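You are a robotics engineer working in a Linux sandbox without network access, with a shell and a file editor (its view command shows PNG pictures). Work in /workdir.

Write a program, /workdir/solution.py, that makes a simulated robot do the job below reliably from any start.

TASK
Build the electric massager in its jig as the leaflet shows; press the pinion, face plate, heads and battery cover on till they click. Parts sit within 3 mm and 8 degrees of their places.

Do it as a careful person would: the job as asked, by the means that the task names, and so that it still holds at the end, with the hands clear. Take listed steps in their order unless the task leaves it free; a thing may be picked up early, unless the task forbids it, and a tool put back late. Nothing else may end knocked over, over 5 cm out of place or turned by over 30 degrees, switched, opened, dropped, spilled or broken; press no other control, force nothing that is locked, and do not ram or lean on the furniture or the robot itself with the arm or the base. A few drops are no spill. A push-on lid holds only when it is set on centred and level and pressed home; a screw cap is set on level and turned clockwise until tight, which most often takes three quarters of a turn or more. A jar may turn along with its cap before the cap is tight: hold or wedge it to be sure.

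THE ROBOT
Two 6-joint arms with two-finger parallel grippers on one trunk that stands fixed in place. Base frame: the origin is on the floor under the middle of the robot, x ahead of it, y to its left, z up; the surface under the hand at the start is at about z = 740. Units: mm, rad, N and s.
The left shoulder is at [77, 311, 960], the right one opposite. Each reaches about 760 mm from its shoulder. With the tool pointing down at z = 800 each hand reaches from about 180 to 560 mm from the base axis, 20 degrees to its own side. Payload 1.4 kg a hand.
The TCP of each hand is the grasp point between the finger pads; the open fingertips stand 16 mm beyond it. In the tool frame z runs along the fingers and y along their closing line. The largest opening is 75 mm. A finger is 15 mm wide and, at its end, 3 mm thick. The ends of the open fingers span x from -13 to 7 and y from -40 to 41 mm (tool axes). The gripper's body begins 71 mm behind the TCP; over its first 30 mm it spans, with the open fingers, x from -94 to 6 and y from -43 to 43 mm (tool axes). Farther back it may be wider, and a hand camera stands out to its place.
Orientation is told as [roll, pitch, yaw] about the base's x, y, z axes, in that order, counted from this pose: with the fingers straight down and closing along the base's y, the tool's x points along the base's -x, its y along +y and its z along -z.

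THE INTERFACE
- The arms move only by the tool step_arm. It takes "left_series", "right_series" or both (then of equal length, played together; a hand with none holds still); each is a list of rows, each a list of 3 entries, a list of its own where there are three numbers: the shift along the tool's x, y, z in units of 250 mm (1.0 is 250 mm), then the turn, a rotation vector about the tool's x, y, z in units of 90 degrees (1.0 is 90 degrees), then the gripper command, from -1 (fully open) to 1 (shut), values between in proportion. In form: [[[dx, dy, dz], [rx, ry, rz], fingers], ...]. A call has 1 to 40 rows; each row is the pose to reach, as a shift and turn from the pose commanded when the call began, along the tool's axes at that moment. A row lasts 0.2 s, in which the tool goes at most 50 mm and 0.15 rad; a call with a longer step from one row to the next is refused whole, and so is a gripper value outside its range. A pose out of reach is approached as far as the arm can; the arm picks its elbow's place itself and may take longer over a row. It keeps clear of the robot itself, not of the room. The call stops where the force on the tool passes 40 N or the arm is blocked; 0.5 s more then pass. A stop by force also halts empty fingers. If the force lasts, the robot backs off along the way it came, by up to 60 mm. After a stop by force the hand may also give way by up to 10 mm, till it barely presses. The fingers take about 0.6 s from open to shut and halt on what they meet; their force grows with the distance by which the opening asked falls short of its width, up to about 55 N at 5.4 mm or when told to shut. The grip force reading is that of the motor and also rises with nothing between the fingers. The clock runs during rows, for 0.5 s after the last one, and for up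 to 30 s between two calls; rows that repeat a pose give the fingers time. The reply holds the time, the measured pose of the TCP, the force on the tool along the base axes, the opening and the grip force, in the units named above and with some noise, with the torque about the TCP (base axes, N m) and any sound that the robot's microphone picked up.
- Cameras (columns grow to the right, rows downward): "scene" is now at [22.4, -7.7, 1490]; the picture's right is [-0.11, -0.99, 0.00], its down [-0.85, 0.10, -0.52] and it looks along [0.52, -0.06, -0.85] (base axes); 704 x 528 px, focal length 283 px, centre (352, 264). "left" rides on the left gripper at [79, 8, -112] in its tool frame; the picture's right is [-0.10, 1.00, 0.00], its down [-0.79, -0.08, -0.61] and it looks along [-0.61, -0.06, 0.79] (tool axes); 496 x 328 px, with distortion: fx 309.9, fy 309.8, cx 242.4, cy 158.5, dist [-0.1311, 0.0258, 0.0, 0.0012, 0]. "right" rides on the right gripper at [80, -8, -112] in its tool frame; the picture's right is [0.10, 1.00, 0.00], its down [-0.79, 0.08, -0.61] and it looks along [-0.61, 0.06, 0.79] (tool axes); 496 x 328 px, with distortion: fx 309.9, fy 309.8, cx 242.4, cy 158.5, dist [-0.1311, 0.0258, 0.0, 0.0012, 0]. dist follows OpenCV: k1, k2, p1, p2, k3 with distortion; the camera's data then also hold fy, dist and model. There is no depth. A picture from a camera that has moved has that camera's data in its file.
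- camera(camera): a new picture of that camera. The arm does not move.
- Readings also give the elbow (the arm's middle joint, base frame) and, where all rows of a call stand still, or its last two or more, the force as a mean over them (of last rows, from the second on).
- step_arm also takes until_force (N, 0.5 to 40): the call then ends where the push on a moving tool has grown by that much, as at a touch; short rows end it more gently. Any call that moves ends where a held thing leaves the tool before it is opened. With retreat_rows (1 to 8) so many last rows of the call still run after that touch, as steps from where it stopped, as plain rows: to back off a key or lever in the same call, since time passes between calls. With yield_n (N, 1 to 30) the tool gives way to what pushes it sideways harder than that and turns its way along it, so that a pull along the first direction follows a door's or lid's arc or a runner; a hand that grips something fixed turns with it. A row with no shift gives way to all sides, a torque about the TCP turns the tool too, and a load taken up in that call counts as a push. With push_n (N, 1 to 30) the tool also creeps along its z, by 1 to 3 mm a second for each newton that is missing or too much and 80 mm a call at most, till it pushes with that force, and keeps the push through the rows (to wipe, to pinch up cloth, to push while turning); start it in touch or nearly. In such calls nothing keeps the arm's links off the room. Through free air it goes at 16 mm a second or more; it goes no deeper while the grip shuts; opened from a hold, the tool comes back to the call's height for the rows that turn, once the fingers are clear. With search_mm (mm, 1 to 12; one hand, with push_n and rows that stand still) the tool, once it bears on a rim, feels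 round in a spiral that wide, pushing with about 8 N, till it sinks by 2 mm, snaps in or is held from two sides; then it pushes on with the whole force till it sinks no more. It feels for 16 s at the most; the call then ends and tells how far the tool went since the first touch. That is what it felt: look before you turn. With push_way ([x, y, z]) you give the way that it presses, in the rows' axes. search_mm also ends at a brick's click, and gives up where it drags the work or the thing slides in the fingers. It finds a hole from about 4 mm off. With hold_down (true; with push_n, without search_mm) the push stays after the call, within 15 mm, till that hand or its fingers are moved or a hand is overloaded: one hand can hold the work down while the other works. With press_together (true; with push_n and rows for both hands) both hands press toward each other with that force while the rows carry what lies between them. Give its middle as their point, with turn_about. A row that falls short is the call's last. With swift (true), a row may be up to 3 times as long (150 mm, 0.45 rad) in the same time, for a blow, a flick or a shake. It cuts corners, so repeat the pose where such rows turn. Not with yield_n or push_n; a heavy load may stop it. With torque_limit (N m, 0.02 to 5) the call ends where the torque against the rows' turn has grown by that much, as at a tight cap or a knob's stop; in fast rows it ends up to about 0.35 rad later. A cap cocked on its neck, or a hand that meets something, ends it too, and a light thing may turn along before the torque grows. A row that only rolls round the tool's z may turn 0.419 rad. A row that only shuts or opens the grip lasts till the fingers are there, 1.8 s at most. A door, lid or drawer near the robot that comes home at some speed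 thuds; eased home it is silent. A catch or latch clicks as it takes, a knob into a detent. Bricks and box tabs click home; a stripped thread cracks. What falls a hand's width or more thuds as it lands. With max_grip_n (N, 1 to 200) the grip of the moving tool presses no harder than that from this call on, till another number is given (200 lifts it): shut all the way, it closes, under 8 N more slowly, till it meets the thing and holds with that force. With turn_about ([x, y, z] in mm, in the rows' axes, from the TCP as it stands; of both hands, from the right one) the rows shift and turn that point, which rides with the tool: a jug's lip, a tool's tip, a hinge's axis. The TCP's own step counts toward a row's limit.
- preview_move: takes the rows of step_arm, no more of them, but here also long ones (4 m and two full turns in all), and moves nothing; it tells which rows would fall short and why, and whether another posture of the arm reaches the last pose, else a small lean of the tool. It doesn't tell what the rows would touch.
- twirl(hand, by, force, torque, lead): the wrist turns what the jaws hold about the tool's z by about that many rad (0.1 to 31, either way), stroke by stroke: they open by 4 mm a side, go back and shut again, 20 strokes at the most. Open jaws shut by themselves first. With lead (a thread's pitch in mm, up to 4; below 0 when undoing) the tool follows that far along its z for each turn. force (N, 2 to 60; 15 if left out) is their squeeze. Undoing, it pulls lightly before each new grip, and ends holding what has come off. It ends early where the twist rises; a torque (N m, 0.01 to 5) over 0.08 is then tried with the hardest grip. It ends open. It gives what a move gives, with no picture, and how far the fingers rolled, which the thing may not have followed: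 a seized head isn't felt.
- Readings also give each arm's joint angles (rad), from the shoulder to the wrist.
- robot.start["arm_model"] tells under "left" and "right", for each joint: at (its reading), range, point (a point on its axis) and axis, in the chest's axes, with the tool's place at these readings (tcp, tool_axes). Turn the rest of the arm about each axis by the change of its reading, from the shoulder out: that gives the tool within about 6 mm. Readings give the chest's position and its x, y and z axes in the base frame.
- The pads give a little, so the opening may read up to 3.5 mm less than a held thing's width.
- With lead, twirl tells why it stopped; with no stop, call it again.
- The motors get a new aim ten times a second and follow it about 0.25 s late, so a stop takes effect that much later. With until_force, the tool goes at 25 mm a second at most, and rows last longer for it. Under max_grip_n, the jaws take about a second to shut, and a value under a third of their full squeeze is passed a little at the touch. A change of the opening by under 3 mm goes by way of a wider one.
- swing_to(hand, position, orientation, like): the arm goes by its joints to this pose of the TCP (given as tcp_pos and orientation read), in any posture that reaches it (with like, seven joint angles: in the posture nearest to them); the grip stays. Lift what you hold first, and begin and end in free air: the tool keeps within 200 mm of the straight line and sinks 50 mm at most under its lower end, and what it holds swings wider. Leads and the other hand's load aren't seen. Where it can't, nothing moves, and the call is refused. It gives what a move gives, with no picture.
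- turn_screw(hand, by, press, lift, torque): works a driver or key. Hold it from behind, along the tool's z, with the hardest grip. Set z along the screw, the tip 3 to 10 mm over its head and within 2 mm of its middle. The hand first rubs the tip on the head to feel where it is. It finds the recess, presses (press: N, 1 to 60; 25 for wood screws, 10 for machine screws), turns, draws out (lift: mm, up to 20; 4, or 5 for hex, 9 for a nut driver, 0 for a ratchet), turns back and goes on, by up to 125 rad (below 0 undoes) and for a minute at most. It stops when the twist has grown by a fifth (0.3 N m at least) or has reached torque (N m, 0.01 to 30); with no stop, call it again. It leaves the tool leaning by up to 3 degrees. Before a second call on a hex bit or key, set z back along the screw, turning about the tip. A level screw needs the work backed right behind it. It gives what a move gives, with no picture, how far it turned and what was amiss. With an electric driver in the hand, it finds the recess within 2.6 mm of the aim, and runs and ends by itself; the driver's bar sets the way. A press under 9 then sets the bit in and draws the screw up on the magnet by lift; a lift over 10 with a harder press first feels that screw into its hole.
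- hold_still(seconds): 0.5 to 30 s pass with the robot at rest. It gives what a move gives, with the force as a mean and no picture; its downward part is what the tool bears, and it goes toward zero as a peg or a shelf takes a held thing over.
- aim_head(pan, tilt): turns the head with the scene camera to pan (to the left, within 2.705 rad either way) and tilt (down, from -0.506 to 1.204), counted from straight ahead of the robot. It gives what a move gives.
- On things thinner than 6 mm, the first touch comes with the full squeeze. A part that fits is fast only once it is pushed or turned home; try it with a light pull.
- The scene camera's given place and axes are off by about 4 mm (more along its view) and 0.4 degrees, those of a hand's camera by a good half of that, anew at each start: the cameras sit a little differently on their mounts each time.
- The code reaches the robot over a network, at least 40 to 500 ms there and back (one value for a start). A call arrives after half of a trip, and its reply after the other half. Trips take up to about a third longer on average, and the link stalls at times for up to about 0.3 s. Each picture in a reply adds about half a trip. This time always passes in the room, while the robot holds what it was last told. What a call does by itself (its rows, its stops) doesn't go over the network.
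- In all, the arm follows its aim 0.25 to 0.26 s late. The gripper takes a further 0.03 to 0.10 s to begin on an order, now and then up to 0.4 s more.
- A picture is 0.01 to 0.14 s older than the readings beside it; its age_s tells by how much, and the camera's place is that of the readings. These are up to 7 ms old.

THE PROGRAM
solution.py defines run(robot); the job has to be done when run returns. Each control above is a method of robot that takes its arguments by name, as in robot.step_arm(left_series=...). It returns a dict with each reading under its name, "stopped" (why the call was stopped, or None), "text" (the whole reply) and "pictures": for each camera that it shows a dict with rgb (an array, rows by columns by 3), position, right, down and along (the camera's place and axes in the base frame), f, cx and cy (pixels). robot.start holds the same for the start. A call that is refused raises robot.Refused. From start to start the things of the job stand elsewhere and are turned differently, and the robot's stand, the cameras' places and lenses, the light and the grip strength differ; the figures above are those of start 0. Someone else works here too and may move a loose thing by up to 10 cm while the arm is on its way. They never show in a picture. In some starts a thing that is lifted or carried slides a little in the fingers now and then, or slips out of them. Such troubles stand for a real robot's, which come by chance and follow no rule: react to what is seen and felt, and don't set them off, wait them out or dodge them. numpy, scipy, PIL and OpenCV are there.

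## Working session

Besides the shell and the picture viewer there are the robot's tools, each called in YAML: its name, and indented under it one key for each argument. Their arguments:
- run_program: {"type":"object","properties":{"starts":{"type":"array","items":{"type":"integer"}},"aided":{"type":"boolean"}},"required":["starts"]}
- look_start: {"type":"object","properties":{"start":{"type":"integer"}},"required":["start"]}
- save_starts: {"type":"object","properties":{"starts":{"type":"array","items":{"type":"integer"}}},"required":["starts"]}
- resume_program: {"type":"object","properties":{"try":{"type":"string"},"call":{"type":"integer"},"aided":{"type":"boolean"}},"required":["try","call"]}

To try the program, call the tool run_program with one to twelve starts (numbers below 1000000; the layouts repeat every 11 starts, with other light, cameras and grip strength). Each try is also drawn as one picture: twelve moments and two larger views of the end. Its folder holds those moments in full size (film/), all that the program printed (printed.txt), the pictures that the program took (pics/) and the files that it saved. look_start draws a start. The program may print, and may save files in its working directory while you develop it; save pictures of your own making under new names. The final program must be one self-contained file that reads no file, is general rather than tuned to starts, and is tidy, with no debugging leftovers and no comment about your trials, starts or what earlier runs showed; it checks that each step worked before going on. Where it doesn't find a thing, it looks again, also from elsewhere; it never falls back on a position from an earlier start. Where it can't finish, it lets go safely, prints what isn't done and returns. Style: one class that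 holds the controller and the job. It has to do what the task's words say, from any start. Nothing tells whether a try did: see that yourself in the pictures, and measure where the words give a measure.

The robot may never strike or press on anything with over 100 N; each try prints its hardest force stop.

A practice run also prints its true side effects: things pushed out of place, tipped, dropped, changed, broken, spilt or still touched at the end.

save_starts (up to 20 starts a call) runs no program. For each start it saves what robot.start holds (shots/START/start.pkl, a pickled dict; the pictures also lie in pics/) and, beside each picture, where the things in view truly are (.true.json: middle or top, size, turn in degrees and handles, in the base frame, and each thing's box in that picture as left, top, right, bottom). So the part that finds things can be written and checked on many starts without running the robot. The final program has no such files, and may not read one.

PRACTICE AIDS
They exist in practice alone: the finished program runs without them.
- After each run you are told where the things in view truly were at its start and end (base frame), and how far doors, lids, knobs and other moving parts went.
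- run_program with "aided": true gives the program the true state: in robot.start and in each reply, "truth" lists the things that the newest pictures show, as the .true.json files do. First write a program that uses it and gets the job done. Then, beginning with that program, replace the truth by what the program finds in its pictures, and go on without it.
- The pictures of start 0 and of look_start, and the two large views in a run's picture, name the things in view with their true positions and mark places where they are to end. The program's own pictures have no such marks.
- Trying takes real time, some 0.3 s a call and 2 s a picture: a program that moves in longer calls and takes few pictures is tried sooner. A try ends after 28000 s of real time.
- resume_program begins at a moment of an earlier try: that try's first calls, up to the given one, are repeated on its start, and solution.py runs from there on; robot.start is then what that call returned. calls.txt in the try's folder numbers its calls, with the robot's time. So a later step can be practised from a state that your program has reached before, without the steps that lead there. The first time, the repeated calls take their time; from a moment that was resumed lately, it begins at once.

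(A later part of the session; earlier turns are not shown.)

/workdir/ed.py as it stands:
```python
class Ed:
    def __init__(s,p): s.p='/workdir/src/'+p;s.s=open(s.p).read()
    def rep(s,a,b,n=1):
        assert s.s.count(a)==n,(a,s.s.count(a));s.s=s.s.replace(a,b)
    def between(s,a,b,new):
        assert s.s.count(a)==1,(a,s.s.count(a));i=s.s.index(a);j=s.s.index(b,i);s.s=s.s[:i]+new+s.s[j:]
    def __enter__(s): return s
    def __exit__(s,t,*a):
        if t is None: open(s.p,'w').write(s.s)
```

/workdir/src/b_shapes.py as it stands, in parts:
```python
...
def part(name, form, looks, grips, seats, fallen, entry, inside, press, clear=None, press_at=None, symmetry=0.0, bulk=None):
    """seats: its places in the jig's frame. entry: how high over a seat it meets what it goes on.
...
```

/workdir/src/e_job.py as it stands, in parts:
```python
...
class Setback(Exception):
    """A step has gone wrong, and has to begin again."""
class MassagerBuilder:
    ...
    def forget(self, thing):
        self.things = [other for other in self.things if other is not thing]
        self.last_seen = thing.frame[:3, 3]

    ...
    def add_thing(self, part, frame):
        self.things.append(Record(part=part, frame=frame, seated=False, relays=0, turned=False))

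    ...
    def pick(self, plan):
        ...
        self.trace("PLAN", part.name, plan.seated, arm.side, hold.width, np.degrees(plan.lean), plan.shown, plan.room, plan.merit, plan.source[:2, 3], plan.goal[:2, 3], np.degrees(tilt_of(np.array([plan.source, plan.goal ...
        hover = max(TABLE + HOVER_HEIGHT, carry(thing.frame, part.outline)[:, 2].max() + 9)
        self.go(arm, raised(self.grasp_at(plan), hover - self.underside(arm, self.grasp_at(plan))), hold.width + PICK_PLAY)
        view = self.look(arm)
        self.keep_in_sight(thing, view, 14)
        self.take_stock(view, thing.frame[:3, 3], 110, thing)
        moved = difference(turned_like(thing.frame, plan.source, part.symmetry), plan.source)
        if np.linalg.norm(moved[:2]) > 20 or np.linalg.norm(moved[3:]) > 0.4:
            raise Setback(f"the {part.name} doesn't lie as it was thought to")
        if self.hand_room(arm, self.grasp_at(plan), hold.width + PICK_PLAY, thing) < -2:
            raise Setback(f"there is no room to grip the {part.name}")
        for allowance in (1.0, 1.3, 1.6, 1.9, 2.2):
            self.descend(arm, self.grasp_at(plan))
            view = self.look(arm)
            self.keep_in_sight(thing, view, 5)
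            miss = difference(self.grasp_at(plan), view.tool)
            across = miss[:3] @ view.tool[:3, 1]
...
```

```bash
cd /workdir && cat src/d_finding.py; cat src/c_arm.py
```

```text
# ---------------------------------------------------------------- finding things on the table

CELL = 1.5


def likeness(colours, looks):
    """How well the colours suit the mark, from 0 to 1."""
    logs = np.log(colours + 8)
    result = np.clip((colours.max(-1) - looks.bright) / 20 + 0.5, 0, 1)
    for channel, (low, high) in ((0, looks.red), (2, looks.blue)):
        tint = logs[..., channel] - logs[..., 1]
        result = result * np.clip(np.minimum(tint - low, high - tint) / 0.08 + 0.5, 0, 1)
    return result


def table_grid(low, high, cell):
    return np.stack(np.meshgrid(np.arange(low[0], high[0], cell), np.arange(low[1], high[1], cell), [TABLE]), -1)[:, :, 0]


def rim_score(colours, radius):
    """How much of a circle of this radius (cells) round each cell is an edge."""
    slopes = [cv2.Scharr(colours, -1, *order) / 32 for order in ((1, 0), (0, 1))]
    score = np.zeros(colours.shape[:2], np.float32)
    for angle in np.arange(10) * np.pi / 10:
        cos, sin = float(np.cos(angle)), float(np.sin(angle))
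        across, along = (cv2.transform(cv2.multiply(slope, slope), np.full((1, 3), 1 / 3))
                         for slope in (cos * slopes[0] + sin * slopes[1], cos * slopes[1] - sin * slopes[0]))
        edge = np.sqrt(across / (across + 4 * along + 60))
        for way in (-radius, radius):
            score += cv2.warpAffine(edge, np.array([[1, 0, way * cos], [0, 1, way * sin]]), edge.shape[::-1]) / 20
    return score


def marked_spots(view, looks, grid):
    """The points of a grid on the table at which the view shows the mark, the clearest first."""
    cell = grid[0, 1, 0] - grid[0, 0, 0]
    pixels = project(view, grid + Z * looks.height)
    colours = colours_at(view.smooth, pixels)
    steps = np.arange(-(looks.radii[1] // cell), looks.radii[1] // cell + 1) * cell
    out = np.hypot(steps, steps[:, None])
    kernel = np.float32((out >= looks.radii[0]) & (out <= looks.radii[1]))
    shown = in_picture(view, pixels, 2)
    score = cv2.filter2D(np.float32(likeness(colours, looks) * shown), -1, kernel / kernel.sum())
    good = shown & (score > looks.share)
    if looks.rim and good.any():
        score = np.minimum(score, 0.75) / 0.75 * rim_score(colours, looks.rim / cell)
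        good &= score > 0.45
    score = cv2.GaussianBlur(score, (0, 0), 0.7 if looks.rim else 0.2 * looks.radii[1] / cell + 0.3)
    good &= score >= cv2.dilate(score, np.ones((2 * int(max(8, 0.7 * looks.radii[1]) / cell) + 1,) * 2))
    return grid[good][np.argsort(-score[good])]


def odd_spots(view, part, grid):
    """The points over a grid on the table at which the view shows something of the part's size, the clearest first."""
    points = grid + Z * min(part.radius, part.height / 2, 12)
    colours = 60 * np.log(colours_at(view.smooth, project(view, points)) + 25)
    free = cv2.erode(np.float32(unblocked(view, points.reshape(-1, 3)).reshape(points.shape[:2])), np.ones((5, 5)))
    dx, dy = (cv2.Scharr(colours, -1, *order) / 32 for order in ((1, 0), (0, 1)))
    products = np.stack([(dx * dx).mean(-1), (dy * dy).mean(-1), (dx * dy).mean(-1)], -1)
    products *= (free / (products[..., 0] + products[..., 1] + 12))[..., None]
    size = 0.7 * max(part.radius, part.height / 2) / (grid[0, 1, 0] - grid[0, 0, 0])
    xx, yy, xy = np.moveaxis(cv2.GaussianBlur(products, (0, 0), size), -1, 0)
    score = (xx + yy) / 2 - np.hypot((xx - yy) / 2, xy)
    good = (score > 0.025) & (score >= cv2.dilate(score, np.ones((2 * int(size) + 1,) * 2)))
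    return points[good][np.argsort(-score[good])]


def colours_on(view, part, frame, points):
    """The colours of those of a part's points that the view shows."""
    points = points[~hidden(points, carry(inverse(frame), view.frame[:3, 3]), part.shape.solids, -1.0)]
    points = carry(frame, points)
    return colours_at(view.smooth, project(view, points))[unblocked(view, points)]


def badge_seen(view, part, frame):
    """1 if a part at this frame shows its badge, -1 if it should and doesn't, else 0."""
    to_eye = unit(view.frame[:3, 3] - frame[:3, 3])
    colours = [colours_on(view, part, frame, samples[:, :3]) + 8 for samples in part.mark.badge or ()]
    if not colours or min(map(len, colours)) < 4 or to_eye @ frame[:3, 2] < 0.2:
        return 0
    badge, round_it = (np.median(np.log(rgb[:, :2].mean(1) / rgb[:, 2])) for rgb in colours)
    return 1 if badge > round_it + 0.08 else -1


def shows_mark(view, part, frame):
    """Whether a standing part at this frame has its colours."""
    looks = part.mark
    points = carry(frame, np.vstack([ring(radius, looks.height)[:, :3] for radius in np.linspace(*looks.radii, 5)[1:]]))
    colours = colours_at(view.smooth, project(view, points))[unblocked(view, points)]
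    badge = badge_seen(view, part, frame)
    return badge > 0 if badge else len(colours) < 8 or likeness(colours, looks).mean() > 0.6 * looks.share


def on_sight_line(view, frame, height, point):
    """The frame shifted along the table till the view shows its point of this height where it shows that point."""
    eye, own = view.frame[:3, 3], carry(frame, Z * height)
    return pose(eye + (point - eye) * (own[2] - eye[2]) / (point[2] - eye[2]) - own) @ frame


def onto_table(view, part, frame):
    """The frame of a part at rest on the table that looks most like this one in the view."""
    return on_sight_line(view, settled(part, frame), part.height / 2, carry(frame, Z * part.height / 2))


def strangeness(view, points, spot, size):
    """How unlike the table round a thing of this size at the spot the view shows the points, from 0 to 1."""
    def tints(points):
        return np.log(colours_at(view.smooth, project(view, points)) + 15) @ [[1, 0, 0], [-1, -1, 0.25], [0, 1, 0]]

    around = table_grid(spot[:2] - 2 * size - 80, spot[:2] + 2 * size + 80, 2.0).reshape(-1, 3)
    around = around[np.linalg.norm(np.cross(around - spot, unit(spot - view.frame[:3, 3])), axis=1) > 1.8 * size]
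    distances, _ = KDTree(tints(around[unblocked(view, around)]).reshape(-1, 3)).query(tints(points), [6])
    return np.clip(distances[:, 0] / 0.05 - 0.7, 0, 1)


def dropped_at(view, part, spot):
    """The best fit of a part whose middle is near the spot, standing or in any way in which it may have fallen.
    Its outline, the patch that differs from the table and its colours all count."""
    eye, size = view.frame[:3, 3], max(part.radius, part.height / 2)
    steps = np.linspace(-2, 2, 49) * size
    screen = spot + np.array(list(itertools.product(steps, steps))) @ view.frame[:3, :2].T
    screen = screen[unblocked(view, screen)]
    strange = strangeness(view, screen, spot, size)
    coloured = likeness(colours_at(view.smooth, project(view, screen)), part.fallen.looks or part.mark)
    if strange @ coloured < 25:
        return Record(frame=pose(spot), match=0.0, count=0)

    def bonus(frame):
        under = hidden(carry(inverse(frame), 1.5 * screen - 0.5 * eye), carry(inverse(frame), eye), part.shape.solids, -0.3)
        overlap = strange[under].sum() / (1 + under.sum() + strange[~under].sum())
        return 0.8 * overlap + 0.4 * coloured[under].sum() / (1 + under.sum()) + 0.12 * badge_seen(view, part, frame) - 0.6

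    frames = [resting(part, spot, heading, tilt, spin) for tilt in part.fallen.tilts if tilt < 3
              for spin in part.fallen.spins for heading in np.arange(0, 6.2, 0.22)]
    frames += [resting(part, spot, heading, tilt, 0.0) for tilt in (0, *part.fallen.tilts) if not 0 < tilt < 3
               for heading in np.arange(0, part.shape.period + 0.01, 0.15)]
    frames = [on_sight_line(view, frame, part.height / 2, spot) for frame in frames]
    pixels, trust = size * view.focal[0] / np.linalg.norm(spot - eye), trust_of(8, 8, 2, 3, 3, 8)
    found = locate(part.shape, brightened(view, min(1.0, 16 / pixels)), frames, min(pixels + 4, 19), trust, count=12, bonus=bonus)
    frame = onto_table(view, part, found.frame)
    found.frame = locate(part.shape, view, spun(frame, tooth_turns(part.shape)), 3, trust).frame
    return found


def jig_in_scene(view):
    """The jig's frame as a picture of the head's camera shows it, or None."""
    best = Record(match=0.3, frame=None)
    for spot in marked_spots(view, CUP_MARK, table_grid((200, -700), (850, 700), 3.0))[:3]:
        found = locate(JIG, view, spun(pose(spot), YAWS), 9, trust_of(8, 8, 4, 0.5, 0.5, 5))
        best = max(best, found, key=lambda found: found.match)
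    if best.frame is None:
        return None
    return on_sight_line(view, upright(Z * TABLE, yaw_of(best.frame)), 35, carry(best.frame, Z * 35))


def leaflet_in_scene(view, jig):
    """The standing leaflet as a list of one frame with solids; empty if the picture shows none."""
    grid = table_grid(jig[:2, 3] - [0, 600], jig[:2, 3] + 600, 3.0)
    paper = mark(0, None, (-0.1, 0.25), (-0.35, 0.15), 0.7 * np.percentile(view.smooth.max(-1), 99))
    white = likeness(colours_at(view.smooth, project(view, grid)), paper) > 0.5
    white = cv2.morphologyEx(np.uint8(white), cv2.MORPH_CLOSE, np.ones((5, 5)))
    _, labels, stats, _ = cv2.connectedComponentsWithStats(white)
    for label in 1 + np.flatnonzero(stats[1:, cv2.CC_STAT_AREA] > 5000):
        card = labels == label
        front = grid[card.any(1), :][np.arange(card.any(1).sum()), card.argmax(1)[card.any(1)]]
        lines = [(start, turn(Z * yaw) @ X) for start in front[::8] for yaw in np.radians(np.arange(-30, 31, 1.5))]
        start, back = max(lines, key=lambda line: (np.abs((front - line[0]) @ line[1]) < 5).sum())
        frame = upright(start, np.arctan2(back[1], back[0]))
        local = carry(inverse(frame), front)
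        ends = np.percentile(local[np.abs(local[:, 0]) < 7, 1], [0, 100])
        if 250 < ends[1] - ends[0] < 550 and 100 < (start - jig[:3, 3]) @ back < 450:
            corners = [(x, y, z) for x, z in ((-4, 0), (60, 290), (180, 290), (180, 0)) for y in ends + [-8, 8]]
            return [(frame, [hull(np.array(corners))])]
    return []


# ---------------------------------------------------------------- the arms
# An arm's six angles: heading, upper arm's slope from upright, elbow's bend, wrist's bend,
# wrist's side swing, and the roll about the tool's z.

ARM_AXES = (Z, Y, Y, Y, X, Z)
TOOL_AT_REST = np.diag([-1.0, 1.0, -1.0])
STIFFNESS = np.array([80, 80, 80, 12, 12, 12]) * 1000.0


def tool_reading(reply, side):
    return pose(reply[side + "_tcp_pos"], Rotation.from_euler("xyz", reply[side + "_orientation"]).as_matrix() @ TOOL_AT_REST)


def make_arm(start, side):
    """An arm's dimensions and limits, from the robot's own model of it."""
    model, used = start["arm_model"][side], [0, 1, 3, 4, 5, 6]
    chest = pose(start["chest position"], np.array(start["chest axes"]).T)
    points, axes = np.array(model["point"])[used] + chest[:3, 3], np.array(model["axis"])[used]
    tool = pose(model["tcp"] + chest[:3, 3], Rotation.from_matrix(np.array(model["tool_axes"]).T).as_matrix())
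    wrist = points[5] + axes[5] * ((points[4] - points[5]) @ axes[5])
    lengths = np.linalg.norm([points[2] - points[1], points[3] - points[2], wrist - points[3]], axis=1)
    arm = Record(side=side, base=np.r_[points[0, :2], points[1, 2]], lengths=lengths,
                 shoulder=np.linalg.norm(points[1, :2] - points[0, :2]), wrist=carry(inverse(tool), wrist))
    angles = angles_for(arm, tool)
    sense = np.sign([axis @ joint[:3, :3] @ own for axis, joint, own in zip(axes, arm_chain(arm, angles), ARM_AXES)])
    travel = np.array(model["range"])[used] - np.array(model["at"])[used, None]
    arm.limits = np.sort(angles[:, None] + sense[:, None] * travel, axis=1)
    arm.limits[2, 0] = max(arm.limits[2, 0], 0.02)
    return arm


def arm_chain(arm, angles):
    """The frames of the six joints, and last that of the tool."""
    frame, frames = np.eye(4), []
    for offset, axis, angle in zip([arm.base, X * arm.shoulder, *np.outer(arm.lengths, Z), 0 * Z], ARM_AXES, angles):
        frame = frame @ pose(offset, turn(axis * angle))
        frames.append(frame)
    return frames + [frame @ pose(-arm.wrist)]


def angles_for(arm, tools):
    """The angles for one tool frame or many. Out of reach, the elbow's bend is below zero."""
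    axes = tools[..., :3, :3]
    wrist = tools[..., :3, 3] + axes @ arm.wrist - arm.base
    heading = np.arctan2(wrist[..., 1], wrist[..., 0])
    cos, sin = np.cos(heading)[..., None], np.sin(heading)[..., None]
    outward, sideways = cos * axes[..., 0, :] + sin * axes[..., 1, :], cos * axes[..., 1, :] - sin * axes[..., 0, :]
    slope = np.arctan2(outward[..., 2], axes[..., 2, 2]) % (2 * np.pi)
    upper, fore, hand = arm.lengths
    out = np.hypot(wrist[..., 0], wrist[..., 1]) - arm.shoulder - hand * np.sin(slope)
    up = wrist[..., 2] - hand * np.cos(slope)
    stretch = (out ** 2 + up ** 2 - upper ** 2 - fore ** 2) / (2 * upper * fore)
    elbow = np.arccos(np.clip(stretch, -1, 1)) - np.maximum(stretch - 1, 0)
    shoulder = np.arctan2(out, up) - np.arctan2(fore * np.sin(elbow), upper + fore * np.cos(elbow))
    return np.stack([heading, shoulder, elbow, slope - shoulder - elbow, -np.arcsin(np.clip(sideways[..., 2], -1, 1)),
                     np.arctan2(sideways[..., 0], sideways[..., 1])], -1)


# An arm's 21 errors: its joints' zeros, the sag of its three bends, and a step of its base
# and of its tool.


def sag_levers(angles, arm):
    """How far out the wrist is from each of the three bends, in units of 500 mm."""
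    reach = arm.lengths * np.sin(np.cumsum(angles[..., 1:4], -1))
    return np.cumsum(reach[..., ::-1], -1)[..., ::-1] / 500


def true_angles(arm, angles):
    result = angles + arm.errors[:6]
    result[..., 1:4] += arm.errors[6:9] * sag_levers(angles, arm)
    return result


def base_error(arm):
    return nudged(pose(arm.base), arm.errors[9:15]) @ pose(-arm.base)


def true_tool(arm, angles):
    """Where the tool truly is when the motors read these angles."""
    return base_error(arm) @ arm_chain(arm, true_angles(arm, angles))[-1] @ nudged(np.eye(4), arm.errors[15:])


def angles_to_read(arm, tools):
    """What the motors read when the tool is truly at these frames."""
    angles = angles_for(arm, inverse(base_error(arm)) @ tools @ inverse(nudged(np.eye(4), arm.errors[15:])))
    return angles - (true_angles(arm, angles - arm.errors[:6]) - (angles - arm.errors[:6]))


def turn_rates(point, origin, axes):
    """The steps of a frame at the point for turns about the axes (rows) through the origin."""
    return np.vstack([np.cross(axes, point - origin).T, np.transpose(axes)])


def joint_rates(chain, point):
    return np.hstack([turn_rates(point, joint[:3, 3], [joint[:3, :3] @ axis]) for joint, axis in zip(chain, ARM_AXES)])


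def error_rates(arm, angles, point):
    """The steps of a frame at the point, which rides with the tool, for each of the arm's errors."""
    chain = [base_error(arm) @ frame for frame in arm_chain(arm, true_angles(arm, angles))]
    joints, tool = joint_rates(chain, point), chain[-1]
    return np.hstack([joints, joints[:, 1:4] * sag_levers(angles, arm), np.eye(6, 3), turn_rates(point, arm.base + arm.errors[9:12], np.eye(3)),
                      np.eye(6, 3) @ tool[:3, :3], turn_rates(point, tool[:3, 3], tool[:3, :3].T)])


def error_trust(arm):
    """The information matrix of an arm's errors before it has seen anything. The readings are
    off by degrees but only by millimetres, so the base's step must offset the joints' zeros."""
    spread = np.r_[np.radians([0.8, 1.0, 1.2, 3.5, 2.0, 3.0, 0.7, 0.7, 0.7]), 6, 6, 6,
                   np.radians([0.25] * 3), 1, 1, 1, np.radians([0.3] * 3)]
    chain = arm_chain(arm, angles_for(arm, pose(arm.base + [330, 0, -100], leaning(0, 0))))
    mix = np.eye(21)
    mix[9:12, :6] = joint_rates(chain, chain[-1][:3, 3])[:3]
    return mix.T @ np.diag(spread ** -2.0) @ mix


def strain(arm, angles, point):
    """How far past these angles the motors must aim for each newton that a point of the tool bears down."""
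    chain = arm_chain(arm, angles)
    return -joint_rates(chain, carry(chain[-1], point))[2] / STIFFNESS


def ease_of(arm, tools):
    """How well these tool frames suit the arm: up to 1, and below 0 if its joints are at their
    ends or its camera comes near the robot's body."""
    angles = angles_to_read(arm, tools)
    both = np.stack([angles, true_angles(arm, angles)])
    room = np.minimum(both - arm.limits[:, 0], arm.limits[:, 1] - both).min(0)
    room[..., 2] = both[..., 2].min(0) - 0.12
    camera = (tools @ arm.mount)[..., :3, 3]
    from_body = np.minimum(np.linalg.norm((camera - arm.base)[..., :2], axis=-1) - 115,
                           np.maximum(camera[..., 0] - 200, camera[..., 2] - 945))
    return np.minimum(((room - 0.1) / [0.2, 0.2, 0.55, 0.25, 0.6, 0.2]).min(-1), from_body / 25).clip(max=1)


def smoothed(course, rows=5):
    """The course after its first row, averaged over about one swing of the arm so as not to start one."""
    padded = np.vstack([course[:1].repeat(rows - 2, 0), course, course[-1:].repeat(rows - 1, 0)])
    return np.lib.stride_tricks.sliding_window_view(padded, rows, axis=0).mean(-1)
```

```bash
cd /workdir && python3 - <<'EOF'
from ed import Ed
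with Ed('e_job.py') as e:
    e.rep('''            raise Setback(f"the {part.name} doesn't lie as it was thought to")''','''            thing.doubts += 1
            if thing.doubts > 2:
                self.forget(thing)
            raise Setback(f"the {part.name} doesn't lie as it was thought to")''')
    e.rep("relays=0, turned=False))","relays=0, doubts=0, turned=False))")
EOF
cat stub.sh; cat build.py; cat ev.py; cat tplan.py | head -40; grep -n "relays=" *.py
```

```text
#!/bin/bash
# dev stub; starts 1000..9999 drop parts on purpose
cat > /workdir/solution.py <<'EOT'
import sys,os
sys.path.insert(0,'/workdir')
import devwrap
def run(robot):
    n=int(os.getcwd().split('start')[-1])
    if 1000<=n<10000:
        devwrap.Dropper.kinds=[('motor','gear','head','battery'),('pinion','gear','switch','battery cover'),('motor','pinion','head','battery cover'),('face plate','switch','battery','head')][n%4]
        devwrap.go(robot,devwrap.Dropper)
    else: devwrap.go(robot)
EOT
"""python3 build.py [out] : joins src/*.py into one file without the traces"""
import ast,glob,re,sys
DOC='''"""Builds the electric massager in its jig.

The head's camera finds the jig. Each arm then looks at the jig from several postures to learn its
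own errors, and the hand cameras find the parts by fitting their outlines. Every part is gripped,
measured in the fingers against the housing, and lowered on to its seat; snap fits are pressed
till they are heard to click. Units: mm, rad, N.
"""

'''
TAIL='''

def run(robot):
    MassagerBuilder(robot).build()
'''
text=DOC+''.join(open(f).read() for f in sorted(glob.glob('/workdir/src/*.py')))+TAIL
lines=text.split('\n');drop=set()
for node in ast.walk(ast.parse(text)):
    if isinstance(node,ast.Expr) and isinstance(node.value,ast.Call) and isinstance(node.value.func,ast.Attribute) and node.value.func.attr=='trace':
        drop|=set(range(node.lineno-1,node.end_lineno))
    if isinstance(node,ast.FunctionDef) and node.name=='trace':
        drop|=set(range(node.lineno-1,node.end_lineno+1))
text='\n'.join(l for i,l in enumerate(lines) if i not in drop)
text=re.sub(r'except Setback as setback:\n(?![^\n]*setback)','except Setback:\n',text)
compile(text,'solution.py','exec');assert 'trace' not in text
open(sys.argv[1] if len(sys.argv)>1 else '/workdir/solution.py','w').write(text)
print(len(text.split('\n')),'lines; longest',max(map(len,text.split('\n'))))
"""events of runs: python3 ev.py 'runs/017_*' [pattern]"""
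import sys,glob,re
pat=sys.argv[2] if len(sys.argv)>2 else r'SETBACK|INCOMPLETE|pop|RECOVER|DRAG|tapped|lay out|False (left|right)'
for d in sorted(glob.glob(sys.argv[1]),key=lambda d:int(d.split('start')[-1])):
    L=open(d+'/trace.txt').read().split('\n')
    print('==',d,'swing',sum('SWINGING' in l for l in L),'tries',sum(' try ' in l for l in L),'misses',sum('grasp miss' in l for l in L))
    for l in L:
        if re.search(pat,l): print('  ',l[:190])
from devwrap import *
LF=pickle.load(open('v/leaflets.pkl','rb'))
def setup(s):
    b=MassagerBuilder(Record(start=pickle.load(open(f'shots/{s}/start.pkl','rb'))))
    b.jig=pose([T.JIG[s][0],T.JIG[s][1]+28,740]);b.leaflet=LF[[k for k in LF if k%11==s][0]]
    b.things=[Record(part=KIND[t['name']],frame=upright([*t['centre'][:2],740],np.radians(t['yaw'])),seated=False,relays=0) for t in T.things(s) if t['name'] in KIND]
    b.on_table=[b.jig[:2,3]]+[t.frame[:2,3] for t in b.things]
    return b
def desc(p):
    if p is None: return 'NONE'
    g=p.goal@p.grasp
    return f"{p.thing.part.name[-5:]}{'' if p.seated else '>'+str(p.goal[:2,3].astype(int))} {p.arm.side[0]} w{p.hold.width} L{np.degrees(p.lean[0]):.0f} y{np.degrees(np.arctan2(-g[0,1],g[1,1])):.0f} r{p.room[0]:.0f}/{p.room[1]:.0f} s{int(p.shown)} m{p.merit:.1f}"
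if __name__=='__main__':
  for s in map(int,sys.argv[1:]):
    b=setup(s);t0=time.time();out=[]
    def sd(p): out.append(desc(p));p.thing.frame=p.goal;p.thing.relays+=1
    b.carry_out=sd;b.lay_out();out.append('|')
    for part in LEAFLET_ORDER:
        for seat in part.seats:
            for k in range(3):
                if not b.loose(part): break
                p=b.best_plan(part,b.jig@seat)
                if not p: out.append(part.name+' NONE');t=b.loose(part)[0];t.frame=b.jig@seat;t.seated=True;break
                if p.seated: out.append(desc(p));p.thing.frame=b.jig@seat;p.thing.seated=True;break
                sd(p)
    print('==',s,'; '.join(out),round(time.time()-t0,1))
t10.py:7:    b.jig=d['jig'];b.leaflet=d['leaflet'];b.things=[Record(part=P[n],frame=f,seated=s,relays=0) for n,f,s in d['things']]
t12.py:12:        b.things.append(Record(part=p,frame=upright([c[0],c[1],740],np.radians(t['yaw'])+(np.pi/2 if p.symmetry==np.pi else 0)),seated=False,relays=0))
tplan.py:6:    b.things=[Record(part=KIND[t['name']],frame=upright([*t['centre'][:2],740],np.radians(t['yaw'])),seated=False,relays=0) for t in T.things(s) if t['name'] in KIND]
```

```bash
cd /workdir && ./stub.sh && rm -rf v/src_021 && cp -r src v/src_021 && OMP_NUM_THREADS=1 timeout 300 python3 tplan.py 0
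```

```text
== 0 |; motor l w24 L30 y-40 r15/2 s621 m2.3; inion l w12 L30 y-40 r10/5 s662 m2.9; gear l w12 L30 y-0 r15/5 s525 m2.9; gear r w12 L30 y30 r15/5 s456 m2.9; gear l w12 L25 y10 r15/5 s571 m3.0; gear l w12 L25 y-20 r15/5 s521 m3.0; plate r w16 L30 y40 r11/5 s226 m2.9; head r w26 L35 y30 r5/5 s176 m2.8; head r w26 L35 y-0 r5/3 s339 m2.4; head r w26 L35 y-10 r5/5 s529 m2.7; witch>[370   0] l w16 L25 y-46 r9/10 s0 m2.4; witch r w16 L25 y-0 r9/2 s393 m2.4; ttery>[370   0] l w18 L25 y-87 r13/14 s0 m2.8; ttery r w42 L35 y90 r13/7 s272 m2.8; cover r w56 L35 y90 r15/9 s178 m2.8 5.1
```

run_program:
  starts: [48,52,1000,1001,1002,1003,1004,1005,1006,1007]

```text
start 48: the program ran to its end; ended at 813 s after 362 calls; force stops 0; side effects: none; picture: runs/021_start48/film.png
truly, at the start (base frame, mm): small motor middle [661.0, 35.0, 760.0], turned 110.0 degrees; nylon gear middle [526.0, -151.0, 753.0], turned 8.0 degrees; nylon gear middle [539.0, 29.0, 753.0], turned 129.0 degrees; nylon gear middle [301.0, -253.0, 753.0], turned 154.0 degrees; nylon gear middle [451.0, 124.0, 753.0], turned -122.0 degrees; battery pack middle [353.0, -26.0, 749.0], turned -113.0 degrees; switch module middle [678.0, -50.0, 749.0], turned -155.0 degrees; brass pinion middle [354.0, -242.0, 746.0], turned -124.0 degrees; face plate middle [520.0, -546.0, 749.0], turned 175.0 degrees; massage head middle [440.0, -162.0, 752.0], turned -147.0 degrees; massage head middle [383.0, -193.0, 752.0], turned -61.0 degrees; massage head middle [584.0, -346.0, 752.0], turned -75.0 degrees; massage head middle [360.0, -630.0, 752.0], turned -20.0 degrees; battery cover middle [546.0, -659.0, 751.0], turned 122.0 degrees; massager housing middle [440.0, -314.0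, 775.0], turned -90.0 degrees; scrap tray middle [410.0, 635.0, 760.0], turned -90.0 degrees
truly, at the end (base frame, mm): small motor middle [441.0, -285.0, 776.0], turned 20.0 degrees; nylon gear middle [459.0, -267.0, 800.0], turned 150.0 degrees; nylon gear middle [423.0, -303.0, 800.0], turned 168.0 degrees; nylon gear middle [459.0, -303.0, 800.0], turned 155.0 degrees; battery pack middle [440.0, -351.0, 787.0], turned -91.0 degrees; switch module middle [439.0, -374.0, 787.0], turned -91.0 degrees; brass pinion middle [441.0, -285.0, 793.0], turned -25.0 degrees; face plate middle [441.0, -285.0, 806.0], turned 179.0 degrees; massage head middle [459.0, -303.0, 818.0], turned 172.0 degrees; massage head middle [423.0, -267.0, 818.0], turned -21.0 degrees; massage head middle [459.0, -268.0, 818.0], turned -115.0 degrees; massage head middle [423.0, -303.0, 818.0], turned 29.0 degrees; battery cover middle [440.0, -362.0, 789.0], turned -90.0 degrees; massager housing middle [440.0, -314.0, 775.0], turned -91.0 degrees
The massager is built.
calls 362 real 1655 cpu 67

start 52: the program ran to its end; ended at 782 s after 373 calls; force stops 0; side effects: none; picture: runs/021_start52/film.png
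truly, at the start (base frame, mm): small motor middle [339.0, 141.0, 760.0], turned 173.0 degrees; nylon gear middle [367.0, 283.0, 753.0], turned 111.0 degrees; nylon gear middle [459.0, 206.0, 753.0], turned -37.0 degrees; nylon gear middle [454.0, 116.0, 753.0], turned -1.0 degrees; nylon gear middle [652.0, 97.0, 753.0], turned 83.0 degrees; battery pack middle [621.0, 326.0, 749.0], turned -87.0 degrees; switch module middle [540.0, 232.0, 749.0], turned 44.0 degrees; brass pinion middle [453.0, -60.0, 746.0], turned 170.0 degrees; face plate middle [601.0, -199.0, 749.0], turned -102.0 degrees; massage head middle [672.0, -72.0, 752.0], turned 72.0 degrees; massage head middle [408.0, -307.0, 752.0], turned -95.0 degrees; massage head middle [632.0, -3.0, 752.0], turned -174.0 degrees; massage head middle [393.0, 136.0, 752.0], turned -121.0 degrees; battery cover middle [384.0, -140.0, 751.0], turned -135.0 degrees; massager housing middle [540.0, 36.0, 775.0], turned -90.0 degrees
truly, at the end (base frame, mm): battery pack middle [540.0, 0.0, 787.0], turned -90.0 degrees; switch module middle [540.0, -23.0, 787.0], turned 90.0 degrees; face plate middle [541.0, 65.0, 806.0], turned -90.0 degrees; massage head middle [523.0, 83.0, 818.0], turned -16.0 degrees; massage head middle [559.0, 47.0, 818.0], turned -95.0 degrees; massage head middle [523.0, 48.0, 818.0], turned 167.0 degrees; massage head middle [559.0, 83.0, 818.0], turned -121.0 degrees; battery cover middle [540.0, -12.0, 789.0], turned -90.0 degrees
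The massager is built.
calls 373 real 1578 cpu 58

start 1000: the program ran to its end; ended at 861 s after 373 calls; force stops 0; side effects: none; picture: runs/021_start1000/film.png
truly, at the start (base frame, mm): small motor middle [303.0, 247.0, 760.0], turned 115.0 degrees; nylon gear middle [584.0, 251.0, 753.0], turned -109.0 degrees; nylon gear middle [675.0, 473.0, 753.0], turned 14.0 degrees; nylon gear middle [334.0, 313.0, 753.0], turned -177.0 degrees; nylon gear middle [523.0, 301.0, 753.0], turned -131.0 degrees; battery pack middle [583.0, 141.0, 749.0], turned 178.0 degrees; switch module middle [404.0, 394.0, 749.0], turned -150.0 degrees; brass pinion middle [579.0, 350.0, 746.0], turned -142.0 degrees; face plate middle [497.0, -78.0, 749.0], turned -175.0 degrees; massage head middle [375.0, 188.0, 752.0], turned -137.0 degrees; massage head middle [396.0, -48.0, 752.0], turned -164.0 degrees; massage head middle [428.0, 205.0, 752.0], turned 114.0 degrees; massage head middle [404.0, -241.0, 752.0], turned -167.0 degrees; battery cover middle [474.0, -220.0, 751.0], turned 13.0 degrees; massager housing middle [490.0, 86.0, 775.0], turned -90.0 degrees
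truly, at the end (base frame, mm): battery pack middle [490.0, 48.0, 787.0], turned -90.0 degrees; switch module middle [489.0, 25.0, 787.0], turned -91.0 degrees; face plate middle [491.0, 114.0, 806.0], turned 179.0 degrees; massage head middle [508.0, 96.0, 818.0], turned 173.0 degrees; massage head middle [472.0, 96.0, 818.0], turned -65.0 degrees; massage head middle [509.0, 132.0, 818.0], turned -137.0 degrees; massage head middle [473.0, 132.0, 818.0], turned -127.0 degrees; battery cover middle [490.0, 37.0, 789.0], turned 90.0 degrees; massager housing middle [490.0, 86.0, 775.0], turned -91.0 degrees
The massager is built.
calls 373 real 1664 cpu 73

start 1001: the program ran to its end; ended at 428 s after 166 calls; force stops 1, the hardest at 40 N; side effects: none; picture: runs/021_start1001/film.png
truly, at the start (base frame, mm): small motor middle [628.0, 167.0, 760.0], turned -177.0 degrees; nylon gear middle [495.0, 313.0, 753.0], turned 103.0 degrees; nylon gear middle [556.0, 179.0, 753.0], turned 162.0 degrees; nylon gear middle [383.0, 51.0, 753.0], turned 90.0 degrees; nylon gear middle [503.0, 389.0, 753.0], turned -75.0 degrees; battery pack middle [462.0, 242.0, 749.0], turned 163.0 degrees; switch module middle [430.0, 409.0, 749.0], turned 44.0 degrees; brass pinion middle [632.0, 309.0, 746.0], turned -24.0 degrees; face plate middle [581.0, -172.0, 749.0], turned -36.0 degrees; massage head middle [546.0, -290.0, 752.0], turned 109.0 degrees; massage head middle [330.0, -326.0, 752.0], turned 51.0 degrees; massage head middle [354.0, -263.0, 752.0], turned 100.0 degrees; massage head middle [602.0, -304.0, 752.0], turned -68.0 degrees; battery cover middle [413.0, -169.0, 751.0], turned -2.0 degrees; massager housing middle [540.0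, -14.0, 775.0], turned -90.0 degrees
truly, at the end (base frame, mm): small motor middle [540.0, 14.0, 776.0], turned -94.0 degrees; nylon gear middle [495.0, 313.0, 753.0], turned 103.0 degrees; nylon gear middle [556.0, 179.0, 753.0], turned 162.0 degrees; nylon gear middle [383.0, 51.0, 753.0], turned 90.0 degrees; nylon gear middle [503.0, 389.0, 753.0], turned -75.0 degrees; battery pack middle [462.0, 242.0, 749.0], turned 163.0 degrees; switch module middle [430.0, 409.0, 749.0], turned 44.0 degrees; brass pinion middle [510.0, 16.0, 785.0], turned 138.0 degrees; face plate middle [581.0, -172.0, 749.0], turned -36.0 degrees; massage head middle [546.0, -290.0, 752.0], turned 109.0 degrees; massage head middle [330.0, -326.0, 752.0], turned 51.0 degrees; massage head middle [354.0, -263.0, 752.0], turned 100.0 degrees; massage head middle [602.0, -304.0, 752.0], turned -68.0 degrees; battery cover middle [413.0, -169.0, 751.0], turned -2.0 degrees
Not fitted: pinion, gear, gear, gear, gear, face plate, head, head, head, head, switch, battery, battery cover.
calls 166 real 818 cpu 84

start 1002: the program ran to its end; ended at 984 s after 419 calls; force stops 1, the hardest at 40 N; side effects: none; picture: runs/021_start1002/film.png
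truly, at the start (base frame, mm): small motor middle [406.0, -184.0, 760.0], turned 175.0 degrees; nylon gear middle [456.0, -37.0, 753.0], turned -66.0 degrees; nylon gear middle [701.0, 357.0, 753.0], turned -75.0 degrees; nylon gear middle [560.0, -174.0, 753.0], turned -28.0 degrees; nylon gear middle [554.0, 330.0, 753.0], turned -123.0 degrees; battery pack middle [619.0, 259.0, 749.0], turned 28.0 degrees; switch module middle [455.0, 57.0, 749.0], turned 99.0 degrees; brass pinion middle [648.0, -20.0, 746.0], turned -29.0 degrees; face plate middle [687.0, -244.0, 749.0], turned 80.0 degrees; massage head middle [435.0, -111.0, 752.0], turned -164.0 degrees; massage head middle [398.0, 38.0, 752.0], turned 78.0 degrees; massage head middle [499.0, -127.0, 752.0], turned -148.0 degrees; massage head middle [469.0, -239.0, 752.0], turned -167.0 degrees; battery cover middle [503.0, -360.0, 751.0], turned -51.0 degrees; massager housing middle [540.0, -14.0, 775.0], turned -90.0 degrees
truly, at the end (base frame, mm): battery pack middle [539.0, -52.0, 787.0], turned 90.0 degrees; switch module middle [539.0, -75.0, 787.0], turned 90.0 degrees; face plate middle [540.0, 13.0, 806.0], turned 90.0 degrees; massage head middle [522.0, 31.0, 818.0], turned -133.0 degrees; massage head middle [558.0, -4.0, 818.0], turned 99.0 degrees; massage head middle [558.0, 31.0, 818.0], turned -178.0 degrees; massage head middle [522.0, -4.0, 818.0], turned -97.0 degrees; battery cover middle [540.0, -64.0, 789.0], turned 90.0 degrees
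The massager is built.
calls 419 real 1748 cpu 74

start 1003: the program ran to its end; ended at 962 s after 457 calls; force stops 0; side effects: none; picture: runs/021_start1003/film.png
truly, at the start (base frame, mm): small motor middle [524.0, 223.0, 760.0], turned -76.0 degrees; nylon gear middle [736.0, 376.0, 753.0], turned 104.0 degrees; nylon gear middle [587.0, 309.0, 753.0], turned 170.0 degrees; nylon gear middle [385.0, 62.0, 753.0], turned -16.0 degrees; nylon gear middle [441.0, 270.0, 753.0], turned -8.0 degrees; battery pack middle [509.0, -53.0, 749.0], turned -65.0 degrees; brass pinion middle [699.0, 185.0, 746.0], turned -21.0 degrees; face plate middle [650.0, -94.0, 749.0], turned 134.0 degrees; massage head middle [382.0, -15.0, 752.0], turned -8.0 degrees; massage head middle [546.0, -152.0, 752.0], turned 136.0 degrees; massage head middle [479.0, -120.0, 752.0], turned 33.0 degrees; massage head middle [464.0, 4.0, 752.0], turned 166.0 degrees; battery cover middle [496.0, -286.0, 751.0], turned 23.0 degrees; massager housing middle [590.0, 86.0, 775.0], turned -90.0 degrees
truly, at the end (base frame, mm): battery pack middle [591.0, 47.0, 787.0], turned -90.0 degrees; switch module middle [590.0, 24.0, 787.0], turned 90.0 degrees; face plate middle [590.0, 113.0, 806.0], turned -180.0 degrees; massage head middle [608.0, 131.0, 818.0], turned 83.0 degrees; massage head middle [572.0, 95.0, 819.0], turned 177.0 degrees; massage head middle [608.0, 95.0, 818.0], turned 65.0 degrees; massage head middle [572.0, 131.0, 818.0], turned 127.0 degrees; battery cover middle [590.0, 36.0, 789.0], turned 90.0 degrees
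The massager is built.
calls 457 real 1847 cpu 87

start 1004: the program ran to its end; ended at 1014 s after 443 calls; force stops 0; side effects: none; picture: runs/021_start1004/film.png
truly, at the start (base frame, mm): small motor middle [393.0, 194.0, 760.0], turned -154.0 degrees; nylon gear middle [637.0, 159.0, 753.0], turned -103.0 degrees; nylon gear middle [626.0, 246.0, 753.0], turned 131.0 degrees; nylon gear middle [476.0, 73.0, 753.0], turned 165.0 degrees; nylon gear middle [469.0, 14.0, 753.0], turned 57.0 degrees; battery pack middle [449.0, 195.0, 749.0], turned 27.0 degrees; switch module middle [703.0, 248.0, 749.0], turned -164.0 degrees; brass pinion middle [653.0, 412.0, 746.0], turned 161.0 degrees; face plate middle [770.0, -197.0, 749.0], turned 94.0 degrees; massage head middle [475.0, -51.0, 752.0], turned 20.0 degrees; massage head middle [395.0, -30.0, 752.0], turned 123.0 degrees; massage head middle [553.0, -319.0, 752.0], turned -111.0 degrees; massage head middle [499.0, -106.0, 752.0], turned 72.0 degrees; battery cover middle [473.0, -313.0, 751.0], turned -63.0 degrees
truly, at the end (base frame, mm): battery pack middle [591.0, -53.0, 787.0], turned 90.0 degrees; switch module middle [591.0, -76.0, 787.0], turned 90.0 degrees; face plate middle [590.0, 13.0, 806.0], turned 90.0 degrees; massage head middle [572.0, 31.0, 818.0], turned 9.0 degrees; massage head middle [608.0, -5.0, 818.0], turned 125.0 degrees; massage head middle [572.0, -5.0, 818.0], turned -1.0 degrees; massage head middle [608.0, 31.0, 818.0], turned 22.0 degrees; battery cover middle [590.0, -64.0, 789.0], turned -90.0 degrees
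The massager is built.
calls 443 real 1834 cpu 114

start 1005: the program ran to its end; ended at 975 s after 444 calls; force stops 0; side effects: none; picture: runs/021_start1005/film.png
truly, at the start (base frame, mm): small motor middle [661.0, 35.0, 760.0], turned 110.0 degrees; nylon gear middle [526.0, -151.0, 753.0], turned 8.0 degrees; nylon gear middle [539.0, 29.0, 753.0], turned 129.0 degrees; nylon gear middle [301.0, -253.0, 753.0], turned 154.0 degrees; nylon gear middle [451.0, 124.0, 753.0], turned -122.0 degrees; battery pack middle [353.0, -26.0, 749.0], turned -113.0 degrees; switch module middle [678.0, -50.0, 749.0], turned -155.0 degrees; brass pinion middle [354.0, -242.0, 746.0], turned -124.0 degrees; face plate middle [520.0, -546.0, 749.0], turned 175.0 degrees; massage head middle [440.0, -162.0, 752.0], turned -147.0 degrees; massage head middle [383.0, -193.0, 752.0], turned -61.0 degrees; massage head middle [584.0, -346.0, 752.0], turned -75.0 degrees; massage head middle [360.0, -630.0, 752.0], turned -20.0 degrees; battery cover middle [546.0, -659.0, 751.0], turned 122.0 degrees; massager housing middle [440.0, -314.0, 775.0], turned -90.0 degrees
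truly, at the end (base frame, mm): small motor middle [440.0, -285.0, 776.0], turned 46.0 degrees; nylon gear middle [422.0, -303.0, 800.0], turned -33.0 degrees; nylon gear middle [422.0, -267.0, 800.0], turned 119.0 degrees; nylon gear middle [458.0, -303.0, 800.0], turned -120.0 degrees; battery pack middle [440.0, -351.0, 787.0], turned -90.0 degrees; switch module middle [439.0, -374.0, 787.0], turned 90.0 degrees; face plate middle [440.0, -285.0, 806.0], turned -91.0 degrees; massage head middle [458.0, -303.0, 818.0], turned 165.0 degrees; massage head middle [422.0, -267.0, 818.0], turned -141.0 degrees; massage head middle [458.0, -267.0, 818.0], turned -85.0 degrees; massage head middle [422.0, -303.0, 818.0], turned 159.0 degrees; battery cover middle [440.0, -362.0, 789.0], turned -90.0 degrees; massager housing middle [440.0, -313.0, 775.0], turned -90.0 degrees
The massager is built.
calls 444 real 1805 cpu 90

start 1006: the program ran to its end; ended at 1027 s after 423 calls; force stops 0; side effects: none; picture: runs/021_start1006/film.png
truly, at the start (base frame, mm): small motor middle [339.0, 237.0, 760.0], turned 174.0 degrees; nylon gear middle [582.0, 188.0, 753.0], turned -72.0 degrees; nylon gear middle [403.0, 51.0, 753.0], turned 41.0 degrees; nylon gear middle [562.0, 114.0, 753.0], turned 101.0 degrees; nylon gear middle [635.0, 249.0, 753.0], turned -180.0 degrees; battery pack middle [410.0, 196.0, 749.0], turned -165.0 degrees; switch module middle [563.0, 391.0, 749.0], turned 147.0 degrees; brass pinion middle [529.0, 293.0, 746.0], turned -64.0 degrees; face plate middle [381.0, -118.0, 749.0], turned 149.0 degrees; massage head middle [428.0, -398.0, 752.0], turned 8.0 degrees; massage head middle [580.0, -362.0, 752.0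], turned -9.0 degrees; massage head middle [463.0, -295.0, 752.0], turned 98.0 degrees; massage head middle [462.0, 60.0, 752.0], turned -50.0 degrees; battery cover middle [394.0, -273.0, 751.0], turned -102.0 degrees
truly, at the end (base frame, mm): switch module middle [541.0, -123.0, 787.0], turned -90.0 degrees; face plate middle [540.0, -34.0, 806.0], turned 180.0 degrees; massage head middle [522.0, -17.0, 818.0], turned 8.0 degrees; massage head middle [558.0, -52.0, 818.0], turned 53.0 degrees; massage head middle [558.0, -16.0, 818.0], turned 88.0 degrees; massage head middle [522.0, -52.0, 818.0], turned -97.0 degrees; battery cover middle [540.0, -111.0, 789.0], turned -90.0 degrees
The massager is built.
calls 423 real 1843 cpu 110

start 1007: the program ran to its end; ended at 914 s after 410 calls; force stops 0; side effects: none; picture: runs/021_start1007/film.png
truly, at the start (base frame, mm): small motor middle [570.0, 105.0, 760.0], turned -58.0 degrees; nylon gear middle [673.0, 39.0, 753.0], turned 91.0 degrees; nylon gear middle [593.0, 249.0, 753.0], turned 11.0 degrees; nylon gear middle [505.0, 370.0, 753.0], turned -166.0 degrees; nylon gear middle [431.0, 111.0, 753.0], turned -163.0 degrees; battery pack middle [635.0, -26.0, 749.0], turned -60.0 degrees; switch module middle [460.0, 180.0, 749.0], turned -151.0 degrees; brass pinion middle [672.0, 178.0, 746.0], turned 81.0 degrees; face plate middle [362.0, -289.0, 749.0], turned 102.0 degrees; massage head middle [461.0, 13.0, 752.0], turned 169.0 degrees; massage head middle [442.0, -87.0, 752.0], turned 102.0 degrees; massage head middle [647.0, -110.0, 752.0], turned 104.0 degrees; massage head middle [549.0, -227.0, 752.0], turned -70.0 degrees; battery cover middle [380.0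, -398.0, 751.0], turned -156.0 degrees; massager housing middle [540.0, -64.0, 775.0], turned -90.0 degrees
truly, at the end (base frame, mm): switch module middle [540.0, -124.0, 787.0], turned 90.0 degrees; face plate middle [540.0, -35.0, 806.0], turned 90.0 degrees; massage head middle [558.0, -17.0, 818.0], turned -152.0 degrees; massage head middle [558.0, -53.0, 818.0], turned 110.0 degrees; massage head middle [522.0, -53.0, 818.0], turned 123.0 degrees; massage head middle [522.0, -17.0, 819.0], turned -100.0 degrees; battery cover middle [540.0, -112.0, 789.0], turned -90.0 degrees
The massager is built.
calls 410 real 1663 cpu 71
```

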